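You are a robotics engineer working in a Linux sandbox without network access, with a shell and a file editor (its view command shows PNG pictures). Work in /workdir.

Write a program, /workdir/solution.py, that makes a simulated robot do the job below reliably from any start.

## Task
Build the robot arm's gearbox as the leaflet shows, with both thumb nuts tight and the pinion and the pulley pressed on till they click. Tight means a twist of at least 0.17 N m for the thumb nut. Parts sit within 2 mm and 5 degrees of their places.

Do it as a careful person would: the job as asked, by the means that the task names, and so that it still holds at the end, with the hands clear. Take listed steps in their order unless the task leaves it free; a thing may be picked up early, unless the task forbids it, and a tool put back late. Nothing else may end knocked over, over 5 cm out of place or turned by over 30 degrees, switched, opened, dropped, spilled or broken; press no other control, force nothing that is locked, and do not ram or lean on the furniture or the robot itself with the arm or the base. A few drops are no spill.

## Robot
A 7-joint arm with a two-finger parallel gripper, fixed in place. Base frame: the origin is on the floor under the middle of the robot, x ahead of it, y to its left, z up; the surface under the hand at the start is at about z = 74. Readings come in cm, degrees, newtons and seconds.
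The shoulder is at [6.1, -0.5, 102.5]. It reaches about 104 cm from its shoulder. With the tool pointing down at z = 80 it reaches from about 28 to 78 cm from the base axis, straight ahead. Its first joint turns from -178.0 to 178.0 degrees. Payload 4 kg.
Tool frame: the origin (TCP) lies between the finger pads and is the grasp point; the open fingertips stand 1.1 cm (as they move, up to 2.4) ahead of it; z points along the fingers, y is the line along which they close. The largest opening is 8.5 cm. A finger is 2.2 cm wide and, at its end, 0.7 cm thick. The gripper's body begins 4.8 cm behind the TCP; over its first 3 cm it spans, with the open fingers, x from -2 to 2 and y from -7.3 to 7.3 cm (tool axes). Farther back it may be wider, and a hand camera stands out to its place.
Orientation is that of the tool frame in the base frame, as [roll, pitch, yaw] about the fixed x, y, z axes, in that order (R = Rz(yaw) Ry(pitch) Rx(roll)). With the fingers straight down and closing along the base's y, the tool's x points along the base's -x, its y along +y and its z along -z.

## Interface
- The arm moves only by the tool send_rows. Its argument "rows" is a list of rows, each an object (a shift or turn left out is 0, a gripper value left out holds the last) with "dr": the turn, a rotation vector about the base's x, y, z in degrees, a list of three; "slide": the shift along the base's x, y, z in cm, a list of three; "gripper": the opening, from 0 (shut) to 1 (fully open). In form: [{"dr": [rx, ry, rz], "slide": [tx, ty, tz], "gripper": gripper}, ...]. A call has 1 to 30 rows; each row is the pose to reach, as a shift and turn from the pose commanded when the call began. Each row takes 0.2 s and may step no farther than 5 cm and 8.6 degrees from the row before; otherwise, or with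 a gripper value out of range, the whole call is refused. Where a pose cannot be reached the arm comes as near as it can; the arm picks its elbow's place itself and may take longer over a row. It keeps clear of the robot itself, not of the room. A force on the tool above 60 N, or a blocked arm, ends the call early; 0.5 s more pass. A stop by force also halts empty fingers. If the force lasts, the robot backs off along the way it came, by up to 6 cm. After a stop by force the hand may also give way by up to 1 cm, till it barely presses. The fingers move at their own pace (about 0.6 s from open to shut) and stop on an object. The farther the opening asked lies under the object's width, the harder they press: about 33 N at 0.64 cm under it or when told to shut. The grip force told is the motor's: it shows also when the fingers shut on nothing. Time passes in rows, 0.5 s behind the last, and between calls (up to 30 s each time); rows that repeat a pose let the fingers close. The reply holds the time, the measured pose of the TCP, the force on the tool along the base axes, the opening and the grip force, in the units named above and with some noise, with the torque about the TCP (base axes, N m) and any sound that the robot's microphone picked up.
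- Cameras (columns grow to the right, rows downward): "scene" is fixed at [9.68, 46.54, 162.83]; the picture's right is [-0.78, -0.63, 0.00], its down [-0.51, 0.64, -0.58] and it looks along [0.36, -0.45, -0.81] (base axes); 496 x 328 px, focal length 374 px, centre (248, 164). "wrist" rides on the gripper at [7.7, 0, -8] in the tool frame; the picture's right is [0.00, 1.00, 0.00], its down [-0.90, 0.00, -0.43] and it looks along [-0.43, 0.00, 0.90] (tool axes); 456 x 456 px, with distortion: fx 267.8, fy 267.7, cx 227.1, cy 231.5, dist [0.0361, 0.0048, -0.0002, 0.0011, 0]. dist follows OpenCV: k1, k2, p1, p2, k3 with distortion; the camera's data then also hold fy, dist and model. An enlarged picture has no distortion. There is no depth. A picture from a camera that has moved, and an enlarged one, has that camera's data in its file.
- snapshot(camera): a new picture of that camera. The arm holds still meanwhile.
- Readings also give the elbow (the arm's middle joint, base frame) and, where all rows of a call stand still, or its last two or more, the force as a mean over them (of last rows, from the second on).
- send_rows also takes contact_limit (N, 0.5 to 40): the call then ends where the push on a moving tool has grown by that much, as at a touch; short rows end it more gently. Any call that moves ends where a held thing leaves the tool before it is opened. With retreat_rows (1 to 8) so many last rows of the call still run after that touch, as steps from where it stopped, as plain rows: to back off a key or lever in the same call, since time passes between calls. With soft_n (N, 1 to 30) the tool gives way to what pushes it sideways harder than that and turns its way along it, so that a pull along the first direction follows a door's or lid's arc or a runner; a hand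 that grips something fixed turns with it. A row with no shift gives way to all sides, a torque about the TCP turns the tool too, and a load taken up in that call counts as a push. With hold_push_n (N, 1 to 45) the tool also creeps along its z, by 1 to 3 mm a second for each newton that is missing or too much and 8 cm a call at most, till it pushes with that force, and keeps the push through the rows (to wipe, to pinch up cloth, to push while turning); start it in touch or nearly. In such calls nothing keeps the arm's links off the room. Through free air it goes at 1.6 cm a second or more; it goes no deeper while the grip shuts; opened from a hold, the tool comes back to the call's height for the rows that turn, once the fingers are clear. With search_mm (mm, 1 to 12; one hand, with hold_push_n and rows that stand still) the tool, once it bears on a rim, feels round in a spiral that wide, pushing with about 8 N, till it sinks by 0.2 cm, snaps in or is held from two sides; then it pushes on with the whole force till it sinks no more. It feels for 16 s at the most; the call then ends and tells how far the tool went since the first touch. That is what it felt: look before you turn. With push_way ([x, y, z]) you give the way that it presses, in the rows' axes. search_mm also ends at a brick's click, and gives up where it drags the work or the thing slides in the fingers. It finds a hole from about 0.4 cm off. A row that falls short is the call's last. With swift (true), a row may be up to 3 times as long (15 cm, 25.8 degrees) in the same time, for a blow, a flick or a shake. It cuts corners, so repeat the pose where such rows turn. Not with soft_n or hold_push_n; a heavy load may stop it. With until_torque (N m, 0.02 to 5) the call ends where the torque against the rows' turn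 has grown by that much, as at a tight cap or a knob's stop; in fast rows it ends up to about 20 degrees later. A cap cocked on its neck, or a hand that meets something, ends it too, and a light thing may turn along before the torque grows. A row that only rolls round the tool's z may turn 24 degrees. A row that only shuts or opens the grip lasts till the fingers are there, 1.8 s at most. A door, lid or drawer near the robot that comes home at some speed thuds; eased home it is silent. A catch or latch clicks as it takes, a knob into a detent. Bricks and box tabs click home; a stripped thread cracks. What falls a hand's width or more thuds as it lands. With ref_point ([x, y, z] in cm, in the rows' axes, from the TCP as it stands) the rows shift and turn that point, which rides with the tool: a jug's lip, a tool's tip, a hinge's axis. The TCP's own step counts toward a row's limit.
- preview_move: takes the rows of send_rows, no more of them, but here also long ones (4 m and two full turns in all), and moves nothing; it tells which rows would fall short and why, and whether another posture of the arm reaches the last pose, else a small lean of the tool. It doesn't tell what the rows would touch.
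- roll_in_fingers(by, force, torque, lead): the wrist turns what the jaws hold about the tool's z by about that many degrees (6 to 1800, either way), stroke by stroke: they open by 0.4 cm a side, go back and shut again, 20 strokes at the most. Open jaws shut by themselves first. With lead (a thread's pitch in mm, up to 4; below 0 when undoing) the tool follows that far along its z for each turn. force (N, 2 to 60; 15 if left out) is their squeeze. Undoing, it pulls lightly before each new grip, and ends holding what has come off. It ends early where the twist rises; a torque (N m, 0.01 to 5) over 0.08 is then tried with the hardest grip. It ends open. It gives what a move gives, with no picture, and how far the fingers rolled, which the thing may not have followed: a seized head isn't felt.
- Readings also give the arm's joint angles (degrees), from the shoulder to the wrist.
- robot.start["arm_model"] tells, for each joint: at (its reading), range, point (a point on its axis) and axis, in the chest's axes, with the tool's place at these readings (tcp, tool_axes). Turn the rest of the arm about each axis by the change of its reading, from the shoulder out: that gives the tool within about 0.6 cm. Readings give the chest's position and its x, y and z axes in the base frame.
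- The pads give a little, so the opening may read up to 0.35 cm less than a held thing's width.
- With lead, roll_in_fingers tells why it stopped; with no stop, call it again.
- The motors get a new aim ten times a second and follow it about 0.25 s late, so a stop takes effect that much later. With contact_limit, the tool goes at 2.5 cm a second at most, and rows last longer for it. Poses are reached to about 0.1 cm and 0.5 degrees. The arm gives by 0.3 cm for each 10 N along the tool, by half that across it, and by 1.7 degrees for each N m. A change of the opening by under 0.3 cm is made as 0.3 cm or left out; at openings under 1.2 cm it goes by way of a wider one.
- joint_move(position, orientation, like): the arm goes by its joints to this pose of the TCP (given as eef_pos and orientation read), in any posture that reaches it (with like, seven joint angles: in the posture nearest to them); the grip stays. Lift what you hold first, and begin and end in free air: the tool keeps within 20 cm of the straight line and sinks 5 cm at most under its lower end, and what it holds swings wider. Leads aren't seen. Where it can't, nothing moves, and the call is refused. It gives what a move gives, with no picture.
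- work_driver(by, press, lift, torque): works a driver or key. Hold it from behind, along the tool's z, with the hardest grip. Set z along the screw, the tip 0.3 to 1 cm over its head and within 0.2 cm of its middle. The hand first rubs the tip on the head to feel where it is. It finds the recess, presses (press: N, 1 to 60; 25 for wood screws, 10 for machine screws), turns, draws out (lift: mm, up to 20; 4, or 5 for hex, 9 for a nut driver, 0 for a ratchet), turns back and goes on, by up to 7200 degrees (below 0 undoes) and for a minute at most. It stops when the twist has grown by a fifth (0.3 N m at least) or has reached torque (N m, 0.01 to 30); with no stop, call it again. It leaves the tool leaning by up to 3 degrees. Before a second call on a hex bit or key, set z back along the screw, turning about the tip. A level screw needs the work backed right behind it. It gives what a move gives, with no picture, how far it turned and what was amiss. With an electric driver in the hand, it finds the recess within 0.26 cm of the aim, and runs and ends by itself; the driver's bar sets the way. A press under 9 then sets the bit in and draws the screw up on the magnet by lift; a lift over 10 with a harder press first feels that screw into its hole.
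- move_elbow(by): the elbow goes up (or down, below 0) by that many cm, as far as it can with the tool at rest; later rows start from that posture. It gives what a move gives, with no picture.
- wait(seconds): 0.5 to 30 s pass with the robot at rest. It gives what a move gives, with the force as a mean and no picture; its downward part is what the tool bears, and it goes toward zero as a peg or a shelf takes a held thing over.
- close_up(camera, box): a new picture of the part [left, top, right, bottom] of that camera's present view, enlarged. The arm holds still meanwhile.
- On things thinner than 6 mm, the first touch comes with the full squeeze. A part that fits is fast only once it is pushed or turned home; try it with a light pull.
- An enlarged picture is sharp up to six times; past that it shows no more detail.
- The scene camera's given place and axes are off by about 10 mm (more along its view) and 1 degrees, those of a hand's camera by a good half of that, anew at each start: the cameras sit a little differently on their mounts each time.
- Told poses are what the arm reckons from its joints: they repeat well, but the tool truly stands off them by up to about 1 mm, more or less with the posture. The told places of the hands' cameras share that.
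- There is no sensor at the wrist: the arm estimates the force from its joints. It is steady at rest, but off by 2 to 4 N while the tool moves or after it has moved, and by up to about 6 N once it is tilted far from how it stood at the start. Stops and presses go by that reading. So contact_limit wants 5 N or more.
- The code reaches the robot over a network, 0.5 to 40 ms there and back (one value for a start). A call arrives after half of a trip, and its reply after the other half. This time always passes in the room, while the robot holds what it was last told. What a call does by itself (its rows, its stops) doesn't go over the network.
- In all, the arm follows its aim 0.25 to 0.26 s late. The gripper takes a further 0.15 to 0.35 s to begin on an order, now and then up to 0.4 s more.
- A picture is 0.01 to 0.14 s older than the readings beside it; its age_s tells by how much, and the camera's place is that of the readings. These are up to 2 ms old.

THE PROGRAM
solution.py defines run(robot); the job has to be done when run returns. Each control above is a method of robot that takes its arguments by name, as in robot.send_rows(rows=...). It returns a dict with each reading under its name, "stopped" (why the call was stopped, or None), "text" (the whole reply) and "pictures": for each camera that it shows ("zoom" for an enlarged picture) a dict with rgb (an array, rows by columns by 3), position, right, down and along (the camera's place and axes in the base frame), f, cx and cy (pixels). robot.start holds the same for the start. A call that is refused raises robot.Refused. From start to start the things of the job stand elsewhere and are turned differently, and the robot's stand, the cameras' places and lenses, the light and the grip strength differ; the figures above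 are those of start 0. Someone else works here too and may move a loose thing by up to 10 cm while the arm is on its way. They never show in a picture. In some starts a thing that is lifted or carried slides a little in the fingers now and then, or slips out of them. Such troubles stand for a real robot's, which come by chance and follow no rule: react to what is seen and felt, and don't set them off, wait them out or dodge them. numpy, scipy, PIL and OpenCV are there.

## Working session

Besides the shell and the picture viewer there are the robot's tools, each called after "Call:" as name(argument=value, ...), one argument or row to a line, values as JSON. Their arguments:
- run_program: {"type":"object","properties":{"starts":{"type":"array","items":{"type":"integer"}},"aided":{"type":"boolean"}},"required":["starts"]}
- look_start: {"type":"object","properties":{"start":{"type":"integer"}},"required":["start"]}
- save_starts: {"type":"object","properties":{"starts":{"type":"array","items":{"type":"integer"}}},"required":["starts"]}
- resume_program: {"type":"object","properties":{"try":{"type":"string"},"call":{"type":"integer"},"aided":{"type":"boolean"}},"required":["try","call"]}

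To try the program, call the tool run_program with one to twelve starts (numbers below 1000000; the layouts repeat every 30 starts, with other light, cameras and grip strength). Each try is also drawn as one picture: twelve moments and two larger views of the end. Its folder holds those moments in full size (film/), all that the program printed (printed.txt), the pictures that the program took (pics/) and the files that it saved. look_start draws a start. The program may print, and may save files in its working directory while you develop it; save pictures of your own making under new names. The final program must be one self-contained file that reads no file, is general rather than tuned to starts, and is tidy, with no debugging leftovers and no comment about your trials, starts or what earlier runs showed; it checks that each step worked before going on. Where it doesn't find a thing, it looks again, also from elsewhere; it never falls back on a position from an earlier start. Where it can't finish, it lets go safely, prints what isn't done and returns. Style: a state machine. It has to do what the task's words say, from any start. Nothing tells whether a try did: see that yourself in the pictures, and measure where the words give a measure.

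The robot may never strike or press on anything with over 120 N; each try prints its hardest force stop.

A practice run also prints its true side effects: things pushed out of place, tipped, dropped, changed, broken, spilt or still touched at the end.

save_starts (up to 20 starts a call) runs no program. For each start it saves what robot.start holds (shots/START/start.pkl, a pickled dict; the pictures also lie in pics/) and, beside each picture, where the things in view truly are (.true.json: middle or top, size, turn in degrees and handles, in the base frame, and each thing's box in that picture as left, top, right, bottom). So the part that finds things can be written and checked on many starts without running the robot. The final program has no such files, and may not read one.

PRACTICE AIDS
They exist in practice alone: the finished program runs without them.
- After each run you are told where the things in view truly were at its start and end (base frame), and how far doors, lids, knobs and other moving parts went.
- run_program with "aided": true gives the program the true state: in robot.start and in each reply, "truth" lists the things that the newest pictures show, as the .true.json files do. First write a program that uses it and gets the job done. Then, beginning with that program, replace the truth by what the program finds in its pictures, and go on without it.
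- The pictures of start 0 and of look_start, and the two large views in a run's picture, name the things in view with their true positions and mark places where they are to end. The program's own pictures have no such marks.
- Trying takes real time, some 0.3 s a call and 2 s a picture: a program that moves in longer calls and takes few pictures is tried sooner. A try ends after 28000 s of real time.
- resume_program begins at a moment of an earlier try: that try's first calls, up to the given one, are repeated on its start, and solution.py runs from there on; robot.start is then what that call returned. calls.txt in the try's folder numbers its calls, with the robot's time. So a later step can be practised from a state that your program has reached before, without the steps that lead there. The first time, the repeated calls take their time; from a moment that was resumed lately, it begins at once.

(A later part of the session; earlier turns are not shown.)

Call:
run_program(
  starts=[6,18,2,33,4,5,7,8],
  aided=true,
)

```text
start 6: the program ran to its end; ended at 1342 s after 623 calls; force stops 0; side effects: none; picture: runs/026_start6/film.png
truly, at the start (base frame, cm): gearbox frame middle [45.9, 18.4, 80.0], turned -89.0 degrees; steel axle middle [56.4, 7.5, 77.3], turned -72.0 degrees; steel axle middle [57.7, 3.3, 77.3], turned -72.0 degrees; steel axle middle [59.1, -0.9, 77.3], turned -72.0 degrees; double gear middle [44.2, 38.2, 75.1], turned -172.0 degrees; double gear middle [58.6, 27.8, 75.1], turned -16.0 degrees; output gear middle [50.7, 48.3, 76.0], turned 150.0 degrees; short spacer middle [53.3, 16.4, 74.6], turned 124.0 degrees; short spacer middle [58.5, 21.2, 74.6], turned 82.0 degrees; long spacer middle [60.9, -8.6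, 75.2], turned -110.0 degrees; pillar middle [68.9, 3.9, 75.8], turned 64.0 degrees; pillar middle [64.5, -16.7, 75.8], turned -50.0 degrees; gearbox bridge middle [66.0, 18.0, 74.5], turned -90.0 degrees; ball bearing middle [73.0, 15.1, 74.5], turned -70.0 degrees; motor pinion middle [73.7, 31.5, 74.7], turned -78.0 degrees; thumb nut middle [66.1, 35.6, 74.7], turned 16.0 degrees
truly, at the end (base frame, cm): gearbox frame middle [46.0, 18.3, 80.0], turned -89.0 degrees; steel axle middle [45.9, 20.5, 81.9], turned 49.0 degrees; steel axle middle [46.0, 17.1, 81.9], turned 51.0 degrees; double gear middle [45.9, 20.5, 81.4], turned -119.0 degrees; double gear middle [46.0, 17.1, 82.7], turned 118.0 degrees; output gear middle [46.0, 13.8, 84.7], turned -160.0 degrees; pillar middle [45.8, 27.5, 82.0], turned -89.0 degrees; gearbox bridge middle [46.0, 18.3, 84.4], turned -89.0 degrees; ball bearing middle [46.0, 13.7, 84.9], turned -149.0 degrees; thumb nut middle [46.1, 9.1, 85.6], turned 65.0 degrees; thumb nut middle [45.8, 27.5, 85.6], turned 157.0 degrees; belt pulley middle [46.0, 13.8, 86.3], turned -36.0 degrees; axle rack middle [57.7, 3.3, 74.9], turned -72.0 degrees
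gear on axle 1: stopped in row 6: the held thing left the tool; the commanded pose is now the measured one
pillar 1: stopped in row 16: the held thing left the tool; the commanded pose is now the measured one
pillar 1: stopped in row 8: the held thing left the tool; the commanded pose is now the measured one
pillar 1: the fingers missed the pillar
The gearbox is built.

start 18: the program ran to its end; ended at 1143 s after 504 calls; force stops 0; side effects: none; picture: runs/026_start18/film.png
truly, at the start (base frame, cm): gearbox frame middle [57.5, 23.0, 80.0], turned -90.0 degrees; steel axle middle [66.8, 7.8, 77.3], turned -100.0 degrees; steel axle middle [66.1, 3.5, 77.3], turned -100.0 degrees; steel axle middle [65.3, -0.9, 77.3], turned -100.0 degrees; double gear middle [45.3, 27.5, 75.1], turned 61.0 degrees; double gear middle [54.2, 45.9, 75.1], turned 30.0 degrees; output gear middle [75.0, 15.5, 76.0], turned -108.0 degrees; short spacer middle [77.9, 30.7, 74.6], turned -88.0 degrees; short spacer middle [48.0, 17.9, 74.6], turned -137.0 degrees; long spacer middle [47.4, 12.3, 75.2], turned -106.0 degrees; pillar middle [57.1, -12.3, 75.8], turned -1.0 degrees; pillar middle [59.2, -6.8, 75.8], turned 83.0 degrees; gearbox bridge middle [66.7, 24.8, 74.5], turned -96.0 degrees; ball bearing middle [64.9, 51.2, 74.5], turned -66.0 degrees; motor pinion middle [65.2, 43.9, 74.7], turned -31.0 degrees; thumb nut middle [52.6, 6.0, 74.7], turned 127.0 degrees
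truly, at the end (base frame, cm): gearbox frame middle [57.5, 23.0, 80.0], turned -90.0 degrees; steel axle middle [57.5, 21.8, 81.9], turned -51.0 degrees; double gear middle [57.5, 25.2, 81.4], turned 121.0 degrees; double gear middle [57.5, 21.8, 82.6], turned 92.0 degrees; output gear middle [57.5, 18.4, 84.7], turned -76.0 degrees; pillar middle [57.6, 13.9, 82.0], turned 101.0 degrees; gearbox bridge middle [57.4, 23.0, 84.4], turned -90.0 degrees; ball bearing middle [57.5, 18.4, 84.9], turned -15.0 degrees; thumb nut middle [57.5, 13.8, 85.6], turned -22.0 degrees; belt pulley middle [57.5, 18.4, 86.3], turned -133.0 degrees; axle rack middle [66.1, 3.5, 74.9], turned -100.0 degrees
gear on axle 1: the fingers missed the double gear
bridge: the fingers could not get round the bridge
The gearbox is built.

start 2: the program ran to its end; ended at 1121 s after 506 calls; force stops 0; side effects: none; picture: runs/026_start2/film.png
truly, at the start (base frame, cm): gearbox frame middle [43.4, 35.0, 80.0], turned 172.0 degrees; steel axle middle [48.4, 15.4, 77.3], turned -79.0 degrees; steel axle middle [49.3, 11.1, 77.3], turned -79.0 degrees; steel axle middle [50.2, 6.8, 77.3], turned -79.0 degrees; double gear middle [73.1, 38.5, 75.1], turned 7.0 degrees; double gear middle [51.9, 54.3, 75.1], turned -137.0 degrees; output gear middle [45.9, 24.1, 76.0], turned 59.0 degrees; short spacer middle [37.0, 25.0, 74.6], turned 87.0 degrees; long spacer middle [30.7, 11.3, 75.2], turned 55.0 degrees; pillar middle [63.3, 20.7, 75.8], turned -13.0 degrees; pillar middle [59.6, 27.6, 75.8], turned 85.0 degrees; gearbox bridge middle [65.3, 35.8, 74.5], turned -89.0 degrees; ball bearing middle [41.2, 49.7, 74.5], turned -25.0 degrees; motor pinion middle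 [55.8, 63.3, 74.7], turned 25.0 degrees; thumb nut middle [63.3, 4.8, 74.7], turned -57.0 degrees; thumb nut middle [58.8, 5.8, 74.7], turned 64.0 degrees
truly, at the end (base frame, cm): gearbox frame middle [43.4, 34.8, 80.0], turned 171.0 degrees; steel axle middle [45.5, 34.4, 81.9], turned -154.0 degrees; steel axle middle [42.2, 35.0, 81.9], turned -148.0 degrees; double gear middle [42.2, 35.0, 82.6], turned -9.0 degrees; double gear middle [45.5, 34.4, 81.4], turned 171.0 degrees; output gear middle [38.9, 35.5, 84.7], turned 21.0 degrees; pillar middle [34.3, 36.3, 82.0], turned -45.0 degrees; gearbox bridge middle [43.4, 34.8, 84.4], turned 171.0 degrees; ball bearing middle [38.8, 35.5, 84.9], turned -85.0 degrees; thumb nut middle [34.3, 36.3, 85.6], turned -142.0 degrees; thumb nut middle [52.4, 33.2, 85.6], turned 32.0 degrees; belt pulley middle [38.9, 35.5, 86.3], turned -84.0 degrees; axle rack middle [49.3, 11.1, 74.9], turned -79.0 degrees
thumb nut 2: stopped in row 4: the held thing left the tool; the commanded pose is now the measured one
The gearbox is built.

start 33: the program ran to its end; ended at 1070 s after 464 calls; force stops 0; side effects: none; picture: runs/026_start33/film.png
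truly, at the start (base frame, cm): gearbox frame middle [57.5, 13.0, 80.0], turned -90.0 degrees; steel axle middle [48.2, 6.9, 77.3], turned -126.0 degrees; steel axle middle [45.5, 3.4, 77.3], turned -126.0 degrees; steel axle middle [42.9, -0.2, 77.3], turned -126.0 degrees; double gear middle [48.3, 32.3, 75.1], turned 177.0 degrees; double gear middle [79.5, 43.2, 75.1], turned -178.0 degrees; output gear middle [63.8, 34.7, 76.0], turned -100.0 degrees; short spacer middle [73.0, -10.4, 74.6], turned -85.0 degrees; short spacer middle [44.6, -6.7, 74.6], turned -41.0 degrees; long spacer middle [47.4, -13.6, 75.2], turned -46.0 degrees; pillar middle [67.0, 16.1, 75.8], turned -99.0 degrees; pillar middle [60.7, -8.0, 75.8], turned -93.0 degrees; gearbox bridge middle [77.1, 25.5, 74.5], turned 93.0 degrees; ball bearing middle [37.9, 31.1, 74.5], turned 65.0 degrees; motor pinion middle [47.3, 14.6, 74.7], turned 113.0 degrees; thumb nut middle [70.5, 0.7, 74.7], turned -13.0 degrees
truly, at the end (base frame, cm): gearbox frame middle [57.6, 13.0, 80.0], turned -90.0 degrees; steel axle middle [57.6, 15.2, 81.9], turned -46.0 degrees; steel axle middle [57.6, 11.8, 81.9], turned -66.0 degrees; double gear middle [57.6, 15.2, 81.4], turned -134.0 degrees; double gear middle [57.6, 11.8, 82.7], turned -88.0 degrees; output gear middle [57.6, 8.4, 84.7], turned -46.0 degrees; pillar middle [57.6, 22.2, 82.0], turned -28.0 degrees; pillar middle [57.6, 3.8, 82.0], turned 7.0 degrees; gearbox bridge middle [57.5, 13.0, 84.4], turned -90.0 degrees; ball bearing middle [57.6, 8.4, 84.9], turned 114.0 degrees; motor pinion middle [57.6, 18.6, 81.0], turned -162.0 degrees; thumb nut middle [57.5, 22.2, 85.6], turned 66.0 degrees; thumb nut middle [57.6, 3.8, 85.6],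 turned 98.0 degrees; belt pulley middle [57.6, 8.4, 86.3], turned -47.0 degrees; axle rack middle [45.5, 3.4, 74.9], turned -126.0 degrees
bridge: the fingers could not get round the bridge
The gearbox is built.

start 4: the program ran to its end; ended at 1037 s after 466 calls; force stops 0; side effects: none; picture: runs/026_start4/film.png
truly, at the start (base frame, cm): gearbox frame middle [56.9, 3.8, 80.0], turned -2.0 degrees; steel axle middle [61.8, -4.1, 77.3], turned -90.0 degrees; steel axle middle [61.8, -8.5, 77.3], turned -90.0 degrees; steel axle middle [61.9, -12.9, 77.3], turned -90.0 degrees; double gear middle [48.7, 20.7, 75.1], turned -61.0 degrees; double gear middle [53.9, 31.3, 75.1], turned -106.0 degrees; output gear middle [59.5, 40.8, 76.0], turned 156.0 degrees; short spacer middle [66.3, 15.7, 74.6], turned 30.0 degrees; short spacer middle [71.7, -24.7, 74.6], turned 134.0 degrees; long spacer middle [70.9, -32.4, 75.2], turned 149.0 degrees; pillar middle [49.4, -15.5, 75.8], turned 142.0 degrees; pillar middle [51.1, -6.7, 75.8], turned -53.0 degrees; gearbox bridge middle [72.6, 6.6, 74.5], turned -91.0 degrees; ball bearing middle [60.7, 14.3, 74.5], turned 26.0 degrees; motor pinion middle [84.9, 28.6, 74.7], turned -69.0 degrees; thumb nut middle [46.8, -4.4, 74.7], turned -162.0 degrees
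truly, at the end (base frame, cm): gearbox frame middle [56.9, 3.7, 80.0], turned -2.0 degrees; steel axle middle [54.7, 3.8, 81.9], turned -32.0 degrees; steel axle middle [58.1, 3.7, 81.9], turned -49.0 degrees; double gear middle [54.7, 3.8, 81.4], turned -77.0 degrees; double gear middle [58.1, 3.7, 82.6], turned -151.0 degrees; output gear middle [61.5, 3.5, 84.7], turned 121.0 degrees; pillar middle [66.1, 3.4, 82.0], turned 158.0 degrees; pillar middle [47.7, 4.0, 82.0], turned -44.0 degrees; gearbox bridge middle [56.9, 3.7, 84.4], turned -2.0 degrees; ball bearing middle [61.5, 3.5, 84.9], turned -15.0 degrees; motor pinion middle [51.3, 3.9, 81.0], turned -39.0 degrees; thumb nut middle [47.7, 4.0, 85.6], turned -113.0 degrees; thumb nut middle [66.1, 3.4, 85.6], turned 21.0 degrees; belt pulley middle [61.5, 3.5, 86.3], turned -66.0 degrees; axle rack middle [61.8, -8.5, 74.9], turned -90.0 degrees
The gearbox is built.

start 5: the program ran to its end; ended at 998 s after 438 calls; force stops 0; side effects: none; picture: runs/026_start5/film.png
truly, at the start (base frame, cm): gearbox frame middle [48.0, 20.6, 80.0], turned 159.0 degrees; steel axle middle [54.2, 1.2, 77.3], turned -83.0 degrees; steel axle middle [54.7, -3.2, 77.3], turned -83.0 degrees; steel axle middle [55.2, -7.6, 77.3], turned -83.0 degrees; double gear middle [41.4, 34.4, 75.1], turned 20.0 degrees; double gear middle [63.3, 41.1, 75.1], turned -81.0 degrees; output gear middle [42.7, 57.0, 76.0], turned 149.0 degrees; short spacer middle [49.3, 32.3, 74.6], turned -152.0 degrees; short spacer middle [62.6, -19.8, 74.6], turned -86.0 degrees; long spacer middle [45.6, -8.3, 75.2], turned 22.0 degrees; pillar middle [69.3, 33.6, 75.8], turned -178.0 degrees; pillar middle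 [70.0, 1.4, 75.8], turned -172.0 degrees; gearbox bridge middle [71.9, 15.0, 74.5], turned -92.0 degrees; ball bearing middle [60.1, 55.9, 74.5], turned 36.0 degrees; motor pinion middle [53.6, 37.0, 74.7], turned -64.0 degrees; thumb nut middle [64.9, 5.2, 74.7], turned 91.0 degrees
truly, at the end (base frame, cm): gearbox frame middle [48.0, 20.6, 80.0], turned 160.0 degrees; steel axle middle [50.1, 19.8, 81.9], turned -67.0 degrees; steel axle middle [46.9, 21.0, 81.9], turned -60.0 degrees; double gear middle [50.1, 19.8, 81.4], turned -50.0 degrees; double gear middle [46.9, 21.0, 82.6], turned -128.0 degrees; output gear middle [43.7, 22.1, 84.7], turned 69.0 degrees; pillar middle [56.7, 17.4, 82.0], turned 135.0 degrees; pillar middle [39.4, 23.7, 82.0], turned 104.0 degrees; gearbox bridge middle [48.0, 20.6, 84.4], turned 160.0 degrees; ball bearing middle [43.7, 22.2, 84.9], turned -34.0 degrees; motor pinion middle [53.3, 18.6, 81.0], turned -128.0 degrees; thumb nut middle [39.4, 23.7, 85.6], turned 46.0 degrees; thumb nut middle [56.6, 17.4, 85.6], turned -10.0 degrees; belt pulley middle [43.7, 22.1, 86.3], turned -95.0 degrees; axle rack middle [54.7, -3.2, 74.9], turned -83.0 degrees
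The gearbox is built.

start 7: the program ran to its end; ended at 1013 s after 426 calls; force stops 0; side effects: none; picture: runs/026_start7/film.png
truly, at the start (base frame, cm): gearbox frame middle [52.5, 8.0, 80.0], turned -90.0 degrees; steel axle middle [48.2, -9.6, 77.3], turned -96.0 degrees; steel axle middle [47.8, -14.0, 77.3], turned -96.0 degrees; steel axle middle [47.3, -18.4, 77.3], turned -96.0 degrees; double gear middle [34.6, 25.5, 75.1], turned -73.0 degrees; double gear middle [57.9, 25.9, 75.1], turned -134.0 degrees; output gear middle [64.0, 39.6, 76.0], turned -95.0 degrees; short spacer middle [62.1, -13.7, 74.6], turned 163.0 degrees; short spacer middle [60.2, -2.1, 74.6], turned -99.0 degrees; long spacer middle [73.2, -12.8, 75.2], turned -115.0 degrees; pillar middle [61.1, 8.8, 75.8], turned 135.0 degrees; pillar middle [37.6, 8.7, 75.8], turned -6.0 degrees; gearbox bridge middle [69.2, 3.2, 74.5], turned -85.0 degrees; ball bearing middle [68.5, 26.2, 74.5], turned -50.0 degrees; motor pinion middle [44.1, 20.9, 74.7], turned -83.0 degrees; thumb nut middle [57.5, -12.3, 74.7], turned 12.0 degrees
truly, at the end (base frame, cm): gearbox frame middle [52.6, 7.9, 80.0], turned -90.0 degrees; steel axle middle [52.6, 10.1, 81.9], turned 44.0 degrees; steel axle middle [52.6, 6.8, 81.9], turned 44.0 degrees; double gear middle [52.6, 6.8, 82.6], turned -12.0 degrees; double gear middle [52.6, 10.2, 81.4], turned -59.0 degrees; output gear middle [52.6, 3.4, 84.7], turned -32.0 degrees; pillar middle [52.6, -1.3, 82.0], turned -114.0 degrees; gearbox bridge middle [52.6, 8.0, 84.4], turned -90.0 degrees; ball bearing middle [52.6, 3.4, 84.9], turned -21.0 degrees; thumb nut middle [52.6, -1.3, 85.6], turned -78.0 degrees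; thumb nut middle [52.6, 17.1, 85.6], turned 119.0 degrees; belt pulley middle [52.6, 3.4, 86.3], turned 59.0 degrees; axle rack middle [47.8, -14.0, 74.9], turned -96.0 degrees
The gearbox is built.

start 8: the program ran to its end; ended at 1039 s after 430 calls; force stops 0; side effects: none; picture: runs/026_start8/film.png
truly, at the start (base frame, cm): gearbox frame middle [48.4, 35.3, 80.0], turned 176.0 degrees; steel axle middle [54.7, -10.6, 77.3], turned -78.0 degrees; steel axle middle [55.6, -14.9, 77.3], turned -78.0 degrees; steel axle middle [56.5, -19.3, 77.3], turned -78.0 degrees; double gear middle [51.7, 13.2, 75.1], turned 157.0 degrees; double gear middle [34.5, 20.3, 75.1], turned -83.0 degrees; output gear middle [51.1, 3.4, 76.0], turned -75.0 degrees; short spacer middle [46.1, -7.8, 74.6], turned 144.0 degrees; short spacer middle [70.5, -12.7, 74.6], turned -2.0 degrees; long spacer middle [65.4, -19.3, 75.2], turned 134.0 degrees; pillar middle [49.5, -25.7, 75.8], turned -123.0 degrees; pillar middle [72.7, 1.4, 75.8], turned 99.0 degrees; gearbox bridge middle [62.3, 13.5, 74.5], turned -95.0 degrees; ball bearing middle [35.8, 5.7, 74.5], turned 112.0 degrees; motor pinion middle [71.6, 21.0, 74.7], turned 140.0 degrees; thumb nut middle [66.4, -7.9, 74.7], turned -15.0 degrees
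truly, at the end (base frame, cm): gearbox frame middle [48.3, 35.3, 80.0], turned 177.0 degrees; steel axle middle [50.5, 35.2, 81.9], turned -51.0 degrees; steel axle middle [47.1, 35.4, 81.9], turned -41.0 degrees; double gear middle [47.1, 35.4, 82.6], turned 145.0 degrees; double gear middle [50.5, 35.2, 81.4], turned -108.0 degrees; output gear middle [43.8, 35.5, 84.7], turned -80.0 degrees; pillar middle [39.2, 35.8, 82.0], turned -96.0 degrees; pillar middle [57.5, 34.7, 82.0], turned -54.0 degrees; gearbox bridge middle [48.3, 35.3, 84.4], turned 177.0 degrees; ball bearing middle [43.7, 35.6, 84.9], turned 99.0 degrees; motor pinion middle [53.9, 35.0, 81.0], turned 104.0 degrees; thumb nut middle [39.1, 35.8, 85.6], turned -24.0 degrees; thumb nut middle [57.5, 34.7, 85.6], turned -5.0 degrees; belt pulley middle [43.7, 35.5, 86.3], turned -82.0 degrees
The gearbox is built.
```

```bash
cd /workdir/runs && f(){ grep -v -e ELBOW -e '^\[[0-9]*\]       ' $1/log.txt | sed 's/np.float64//g' | cut -c1-${2:-230}; }; f 026_start6 250 | sed -n '/TROUBLE/,$p' | grep -e TROUBLE -e exam -e grasp -e laid -e "\] grip" -e "-- search" | sed -n 1,60p | sed 's/stopped in row [0-9]*: the held thing left the tool; the commanded pose is now the measured one/LEFT/g; s/Grasp(cost=//; s/station=(array(//' | cut -c1-210
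```

```text
[174] TROUBLE LEFT LEFT T [([44.2, 38.2, 75.1], 0), ([55.9, 29.6, 75.1], 180)]
[175] -- search gear on axle 1
[187] exam [55.88 29.67 75.12] 179.77 1.32 T [([44.2, 38.2, 75.1], 0), ([55.9, 29.6, 75.1], 180)]
[189] grasp (1.5484215230035445), [55.69, 30.49, 76.88]), 102.64593471391362, -37), width=5.03, opening=6.43) laying ((53.0), (2.362251188146362)) [48.  66.8  3.3 50.4 27.4 85.4 49. ]
[192] grip 5.15 [-0.48  0.12  1.14] 0.35
[197] laid [35.11 50.24 76.35] -0.21 89.89 lean 53.00 [ 0.01  0.01 -0.21] False [ 29.5  71.8 -13.8  59.1 -35.2  77.4 129.7]
[199] -- search gear on axle 1
[213] exam [34.98 50.04 76.55] 90.39 1.01 T [([44.2, 38.2, 75.1], 0), ([35.0, 50.0, 76.6], 90)]
[217] grasp (-0.39948421150636104), [34.04, 50.58, 76.98]), 329.9770285286206, 53), width=5.03, opening=6.43) laying ((-37.0), (0.2508768431633468)) [  92.2   65.7   19.3   62.4   31.6   77.5 -124.4]
[220] grip 5.12 [1.  0.1 2.1] 0.29
[226] laid [35.15 50.22 75.13] -0.05 0.75 lean -37.00 [ 0.05 -0.01 -0.21] False [ 70.8  63.9 -15.1  68.4  51.1  73.   44.2]
[232] grasp (-1.4981287275387825), [44.17, 38.18, 77.63]), (45.6420170708127), 0), width=2.27, opening=3.67) laying ((0.0), (0.0)) [39.8 47.2 -8.8 85.2  8.8 48.3 -6.2]
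[235] grip 2.28 [-0.01  0.12  3.68] 0.42
[252] grasp (-0.9322077594933403), [53.27, 16.37, 76.72]), (-0.12940828999798323), 0), width=1.4, opening=2.8) laying ((0.0), (0.0)) [ 19.8  43.8   1.4  94.9  -1.5  41.2 -17.6]
[255] grip 1.39 [0.01 0.12 2.73] 0.66
[271] grasp (-1.4959384847768968), [60.82, -8.55, 77.29]), (349.89697860997694), 0), width=1.4, opening=2.8) laying ((0.0), (0.0)) [-6.4 48.2  4.7 81.7 -4.6 50.4  2.3]
[274] grip 1.35 [0.02 0.13 3.33] 0.61
[291] grasp (-1.4625159341864336), [35.08, 50.22, 77.66]), (431.2543142206447), 0), width=2.27, opening=3.67) laying ((0.0), (0.0)) [ 51.8  52.5 -15.6  74.4  15.2  55.4   0.6]
[294] grip 2.28 [-0.02  0.12  3.66] 0.42
[310] grasp (-1.494111003989178), [58.55, 21.24, 76.7 ]), (20.27836942812485), 0), width=1.4, opening=2.8) laying ((0.0), (0.0)) [19.7 50.7 -3.9 78.8  3.8 50.8 -4.3]
[313] grip 1.35 [-0.08  0.11  2.71] 0.66
[329] grasp (-1.4974499468808102), [50.78, 48.33, 77.72]), (48.00988001338318), 0), width=1.64, opening=3.04) laying ((0.0), (0.0)) [ 43.5  60.7 -10.   50.9   9.5  69.   -3.6]
[332] grip 1.65 [-0.07  0.11  3.7 ] 0.41
[348] grasp (-1.4169828775704567), [68.8 ,  3.91, 78.03]), (-1.73401195727414), 0), width=1.7, opening=3.0999999999999996) laying ((0.0), (0.0)) [ 4.4 56.1  2.1 61.  -1.8 63.  -4.1]
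[351] grip 1.65 [-0.03  0.11  4.1 ] 0.66
[353] TROUBLE LEFT LEFT T [([58.1, 36.3, 76.0], 170), ([64.5, -16.7, 75.8], 
[354] -- search pillar 1
[364] exam [58.15 35.71 75.82] 0.13 1.02 T [([58.2, 35.7, 75.8], 180), ([64.5, -16.7, 75.8], 0)]
[368] grasp (-1.4845505869267468), [58.15, 35.69, 78.05]), (39.07568003182311), 0), width=1.7, opening=3.0999999999999996) laying ((0.0), (0.006544280547329163)) [ 29.3  57.1 -11.6  60.   10.8  63.8  -1.3]
[371] grip 1.68 [-0.08  0.11  4.13] 0.68
[373] TROUBLE LEFT LEFT T [([54.1, 31.8, 74.8], 90), ([64.5, -16.7, 75.8], 0)]
[374] -- search pillar 1
[385] exam [52.03 66.8  74.08] 3.54 0.17 T [([54.1, 31.8, 74.8], 90), ([64.5, -16.7, 75.8], 0)]
[393] exam [54.07 31.79 74.78] 89.90 0.82 T [([54.1, 31.8, 74.8], 90), ([64.5, -16.7, 75.8], 0)]
[395] grasp (0.729402527707198), [54.07, 31.79, 76.9 ]), 40.5940864062341, 0), width=1.7, opening=3.0999999999999996) laying ((0.0), (2.005091419568143)) [32.4 50.7 -1.8 76.2  1.6 53.2  6.2]
[398] grip 1.68 [-1.93  0.14  2.13] 0.62
[402] laid [42.9  40.86 74.73] -0.12 89.77 lean 0.00 [-0.01 -0.01 -0.12] False [ 36.   52.3 -21.4  83.4  22.8  48.5  72.9]
[404] -- search pillar 1
[415] exam [51.99 66.85 74.26] 4.21 0.20 T [([42.8, 40.8, 74.8], 90), ([64.5, -16.7, 75.8], 0)]
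[423] exam [42.78 40.78 74.78] 89.90 0.90 T [([42.8, 40.8, 74.8], 90), ([64.5, -16.7, 75.8], 0)]
[426] grasp (-0.39933609053275126), [43.83, 39.81, 76.67]), 317.3968270799531, -37), width=1.7, opening=3.0999999999999996) laying ((53.0), (0.3583397920368758)) [ 30.7  56.8   5.6  76.6 -42.5  68.2 -45.7]
[428] TROUBLE the fingers missed the pillar None T [([35.2, 34.3, 74.8], 90), ([64.5, -16.7, 75.8], 0)]
[430] -- search pillar 1
[440] exam [52.05 66.83 74.6 ] 3.91 0.17 T [([35.2, 34.3, 74.8], 90), ([64.5, -16.7, 75.8], 0)]
[447] exam [35.25 34.3  74.79] 89.94 0.89 T [([35.2, 34.3, 74.8], 90), ([64.5, -16.7, 75.8], 0)]
[449] grasp (-0.42171281089026397), [34.25, 35.32, 76.68]), 134.58386200930664, -37), width=1.7, opening=3.0999999999999996) laying ((53.0), (0.3562585313404574)) [70.  50.6 -4.  93.5 40.  62.7 34.1]
[452] grip 1.68 [1.37 0.11 1.35] 0.74
[458] laid [36.82 34.17 75.84] -0.02 0.58 lean 53.00 [-0.07 -0.01 -0.03] False [  86.6   61.7   14.7   87.8   35.8   65.6 -143.4]
[464] grasp (-1.499700783375006), [36.86, 34.32, 78.06]), (48.04803416283273), 0), width=1.7, opening=3.0999999999999996) laying ((0.0), (0.0)) [ 35.6  39.8 -18.6 101.1  17.5  42.2 -15.3]
[467] grip 1.58 [-0.08  0.12  4.16] 0.64
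[485] grasp (-1.4853860319420014), [ 64.45, -16.64,  78.04]), (339.70256841618914), 0), width=1.7, opening=3.0999999999999996) laying ((0.0), (0.0)) [-14.2  53.2   3.8  67.5  -3.4  59.6  -2. ]
[488] grip 1.65 [0.01 0.12 4.16] 0.63
[505] grasp (-1.0970175270724185), [66.01, 18.03, 76.33]), (90.00401606196874), 0), width=4.8, opening=6.199999999999999) laying ((0.0), (0.0)) [  7.9  59.9 -20.   62.2  19.7  61.1  61.8]
[508] grip 4.79 [-0.06  0.09  2.41] 0.79
[524] grasp (-1.489279831577019), [36.2 , -1.39, 76.85]), (0.5684607865211658), 0), width=2.14, opening=3.54) laying ((0.0), (0.0)) [ -3.6  29.   -1.2 132.7   2.3  18.4   0.8]
[527] grip 2.15 [-0.05  0.12  2.88] 0.41
[553] grasp (-1.4957365977363866), [66.11, 35.64, 76.85]), (29.427754857410097), 0), width=2.14, opening=3.54) laying ((0.0), (0.0)) [29.8 69.6 -3.1 34.8  3.  75.6 -1.9]
[556] grip 2.11 [-0.05  0.11  2.87] 0.38
[582] grasp (-0.5896374585527429), [72.93, 15.17, 76.73]), (170.07603991724727), 0), width=3.47, opening=4.87) laying ((0.0), (0.0)) [  6.7  68.7 -20.5  40.9  20.   72.6 149.3]
[585] grip 3.43 [0.01 0.1  2.83] 0.85
```

```bash
cd /workdir && ls dev/pics | head -50; ls runs | head -5
```

```text
002_start1
003_start0
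004_start0
005_start0
006_start0ls: cannot access 'dev/pics': No such file or directory
```

```bash
cd /workdir; ls; ls dev; cat dev/build.sh; wc -l dev/p*.py; ls runs | tail -20
```

```text
__pycache__
dev
k.py
lay.py
pics
runs
shots
solution.py
start0
V0.pkl
bak1
build.sh
c1.py
c2.py
cal.pkl
d0.py
d1.py
dbg.py
e1.py
e2.py
e3.py
e4.py
e5.py
ed.py
f1.py
f2.py
f3.py
g1.py
g2.py
k1.py
m1.py
mont.py
p0_base.py
p1_arm.py
p2_shapes.py
p3_vision.py
p4_eyes.py
p5_room.py
p6_survey.py
p7_job.py
sk.py
t1.py
t2.py
t3.py
t4.py
t5.py
t6.py
t7.py
t8.py
t9.py
tl.py
x1.py
x2.py
x3.py
x4.py
x5.py
xlib.py
#!/bin/bash
# build.sh [extra.py] : debug build;  build.sh final : tidy build
cd /workdir/dev
if [ "$1" = final ]; then cat p[0-9]_*.py | grep -v '# DBG' > ../solution.py
else cat p[0-9]_*.py dbg.py $@ > ../solution.py; fi
python -m py_compile ../solution.py && wc -l ../solution.py
    66 dev/p0_base.py
   182 dev/p1_arm.py
   343 dev/p2_shapes.py
   297 dev/p3_vision.py
    64 dev/p4_eyes.py
   226 dev/p5_room.py
   259 dev/p6_survey.py
   623 dev/p7_job.py
  2060 total
023_start1
024_start17
025_start0
025_start10
025_start12
025_start13
025_start14
025_start16
025_start18
025_start2
025_start3
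025_start6
026_start18
026_start2
026_start33
026_start4
026_start5
026_start6
026_start7
026_start8
```

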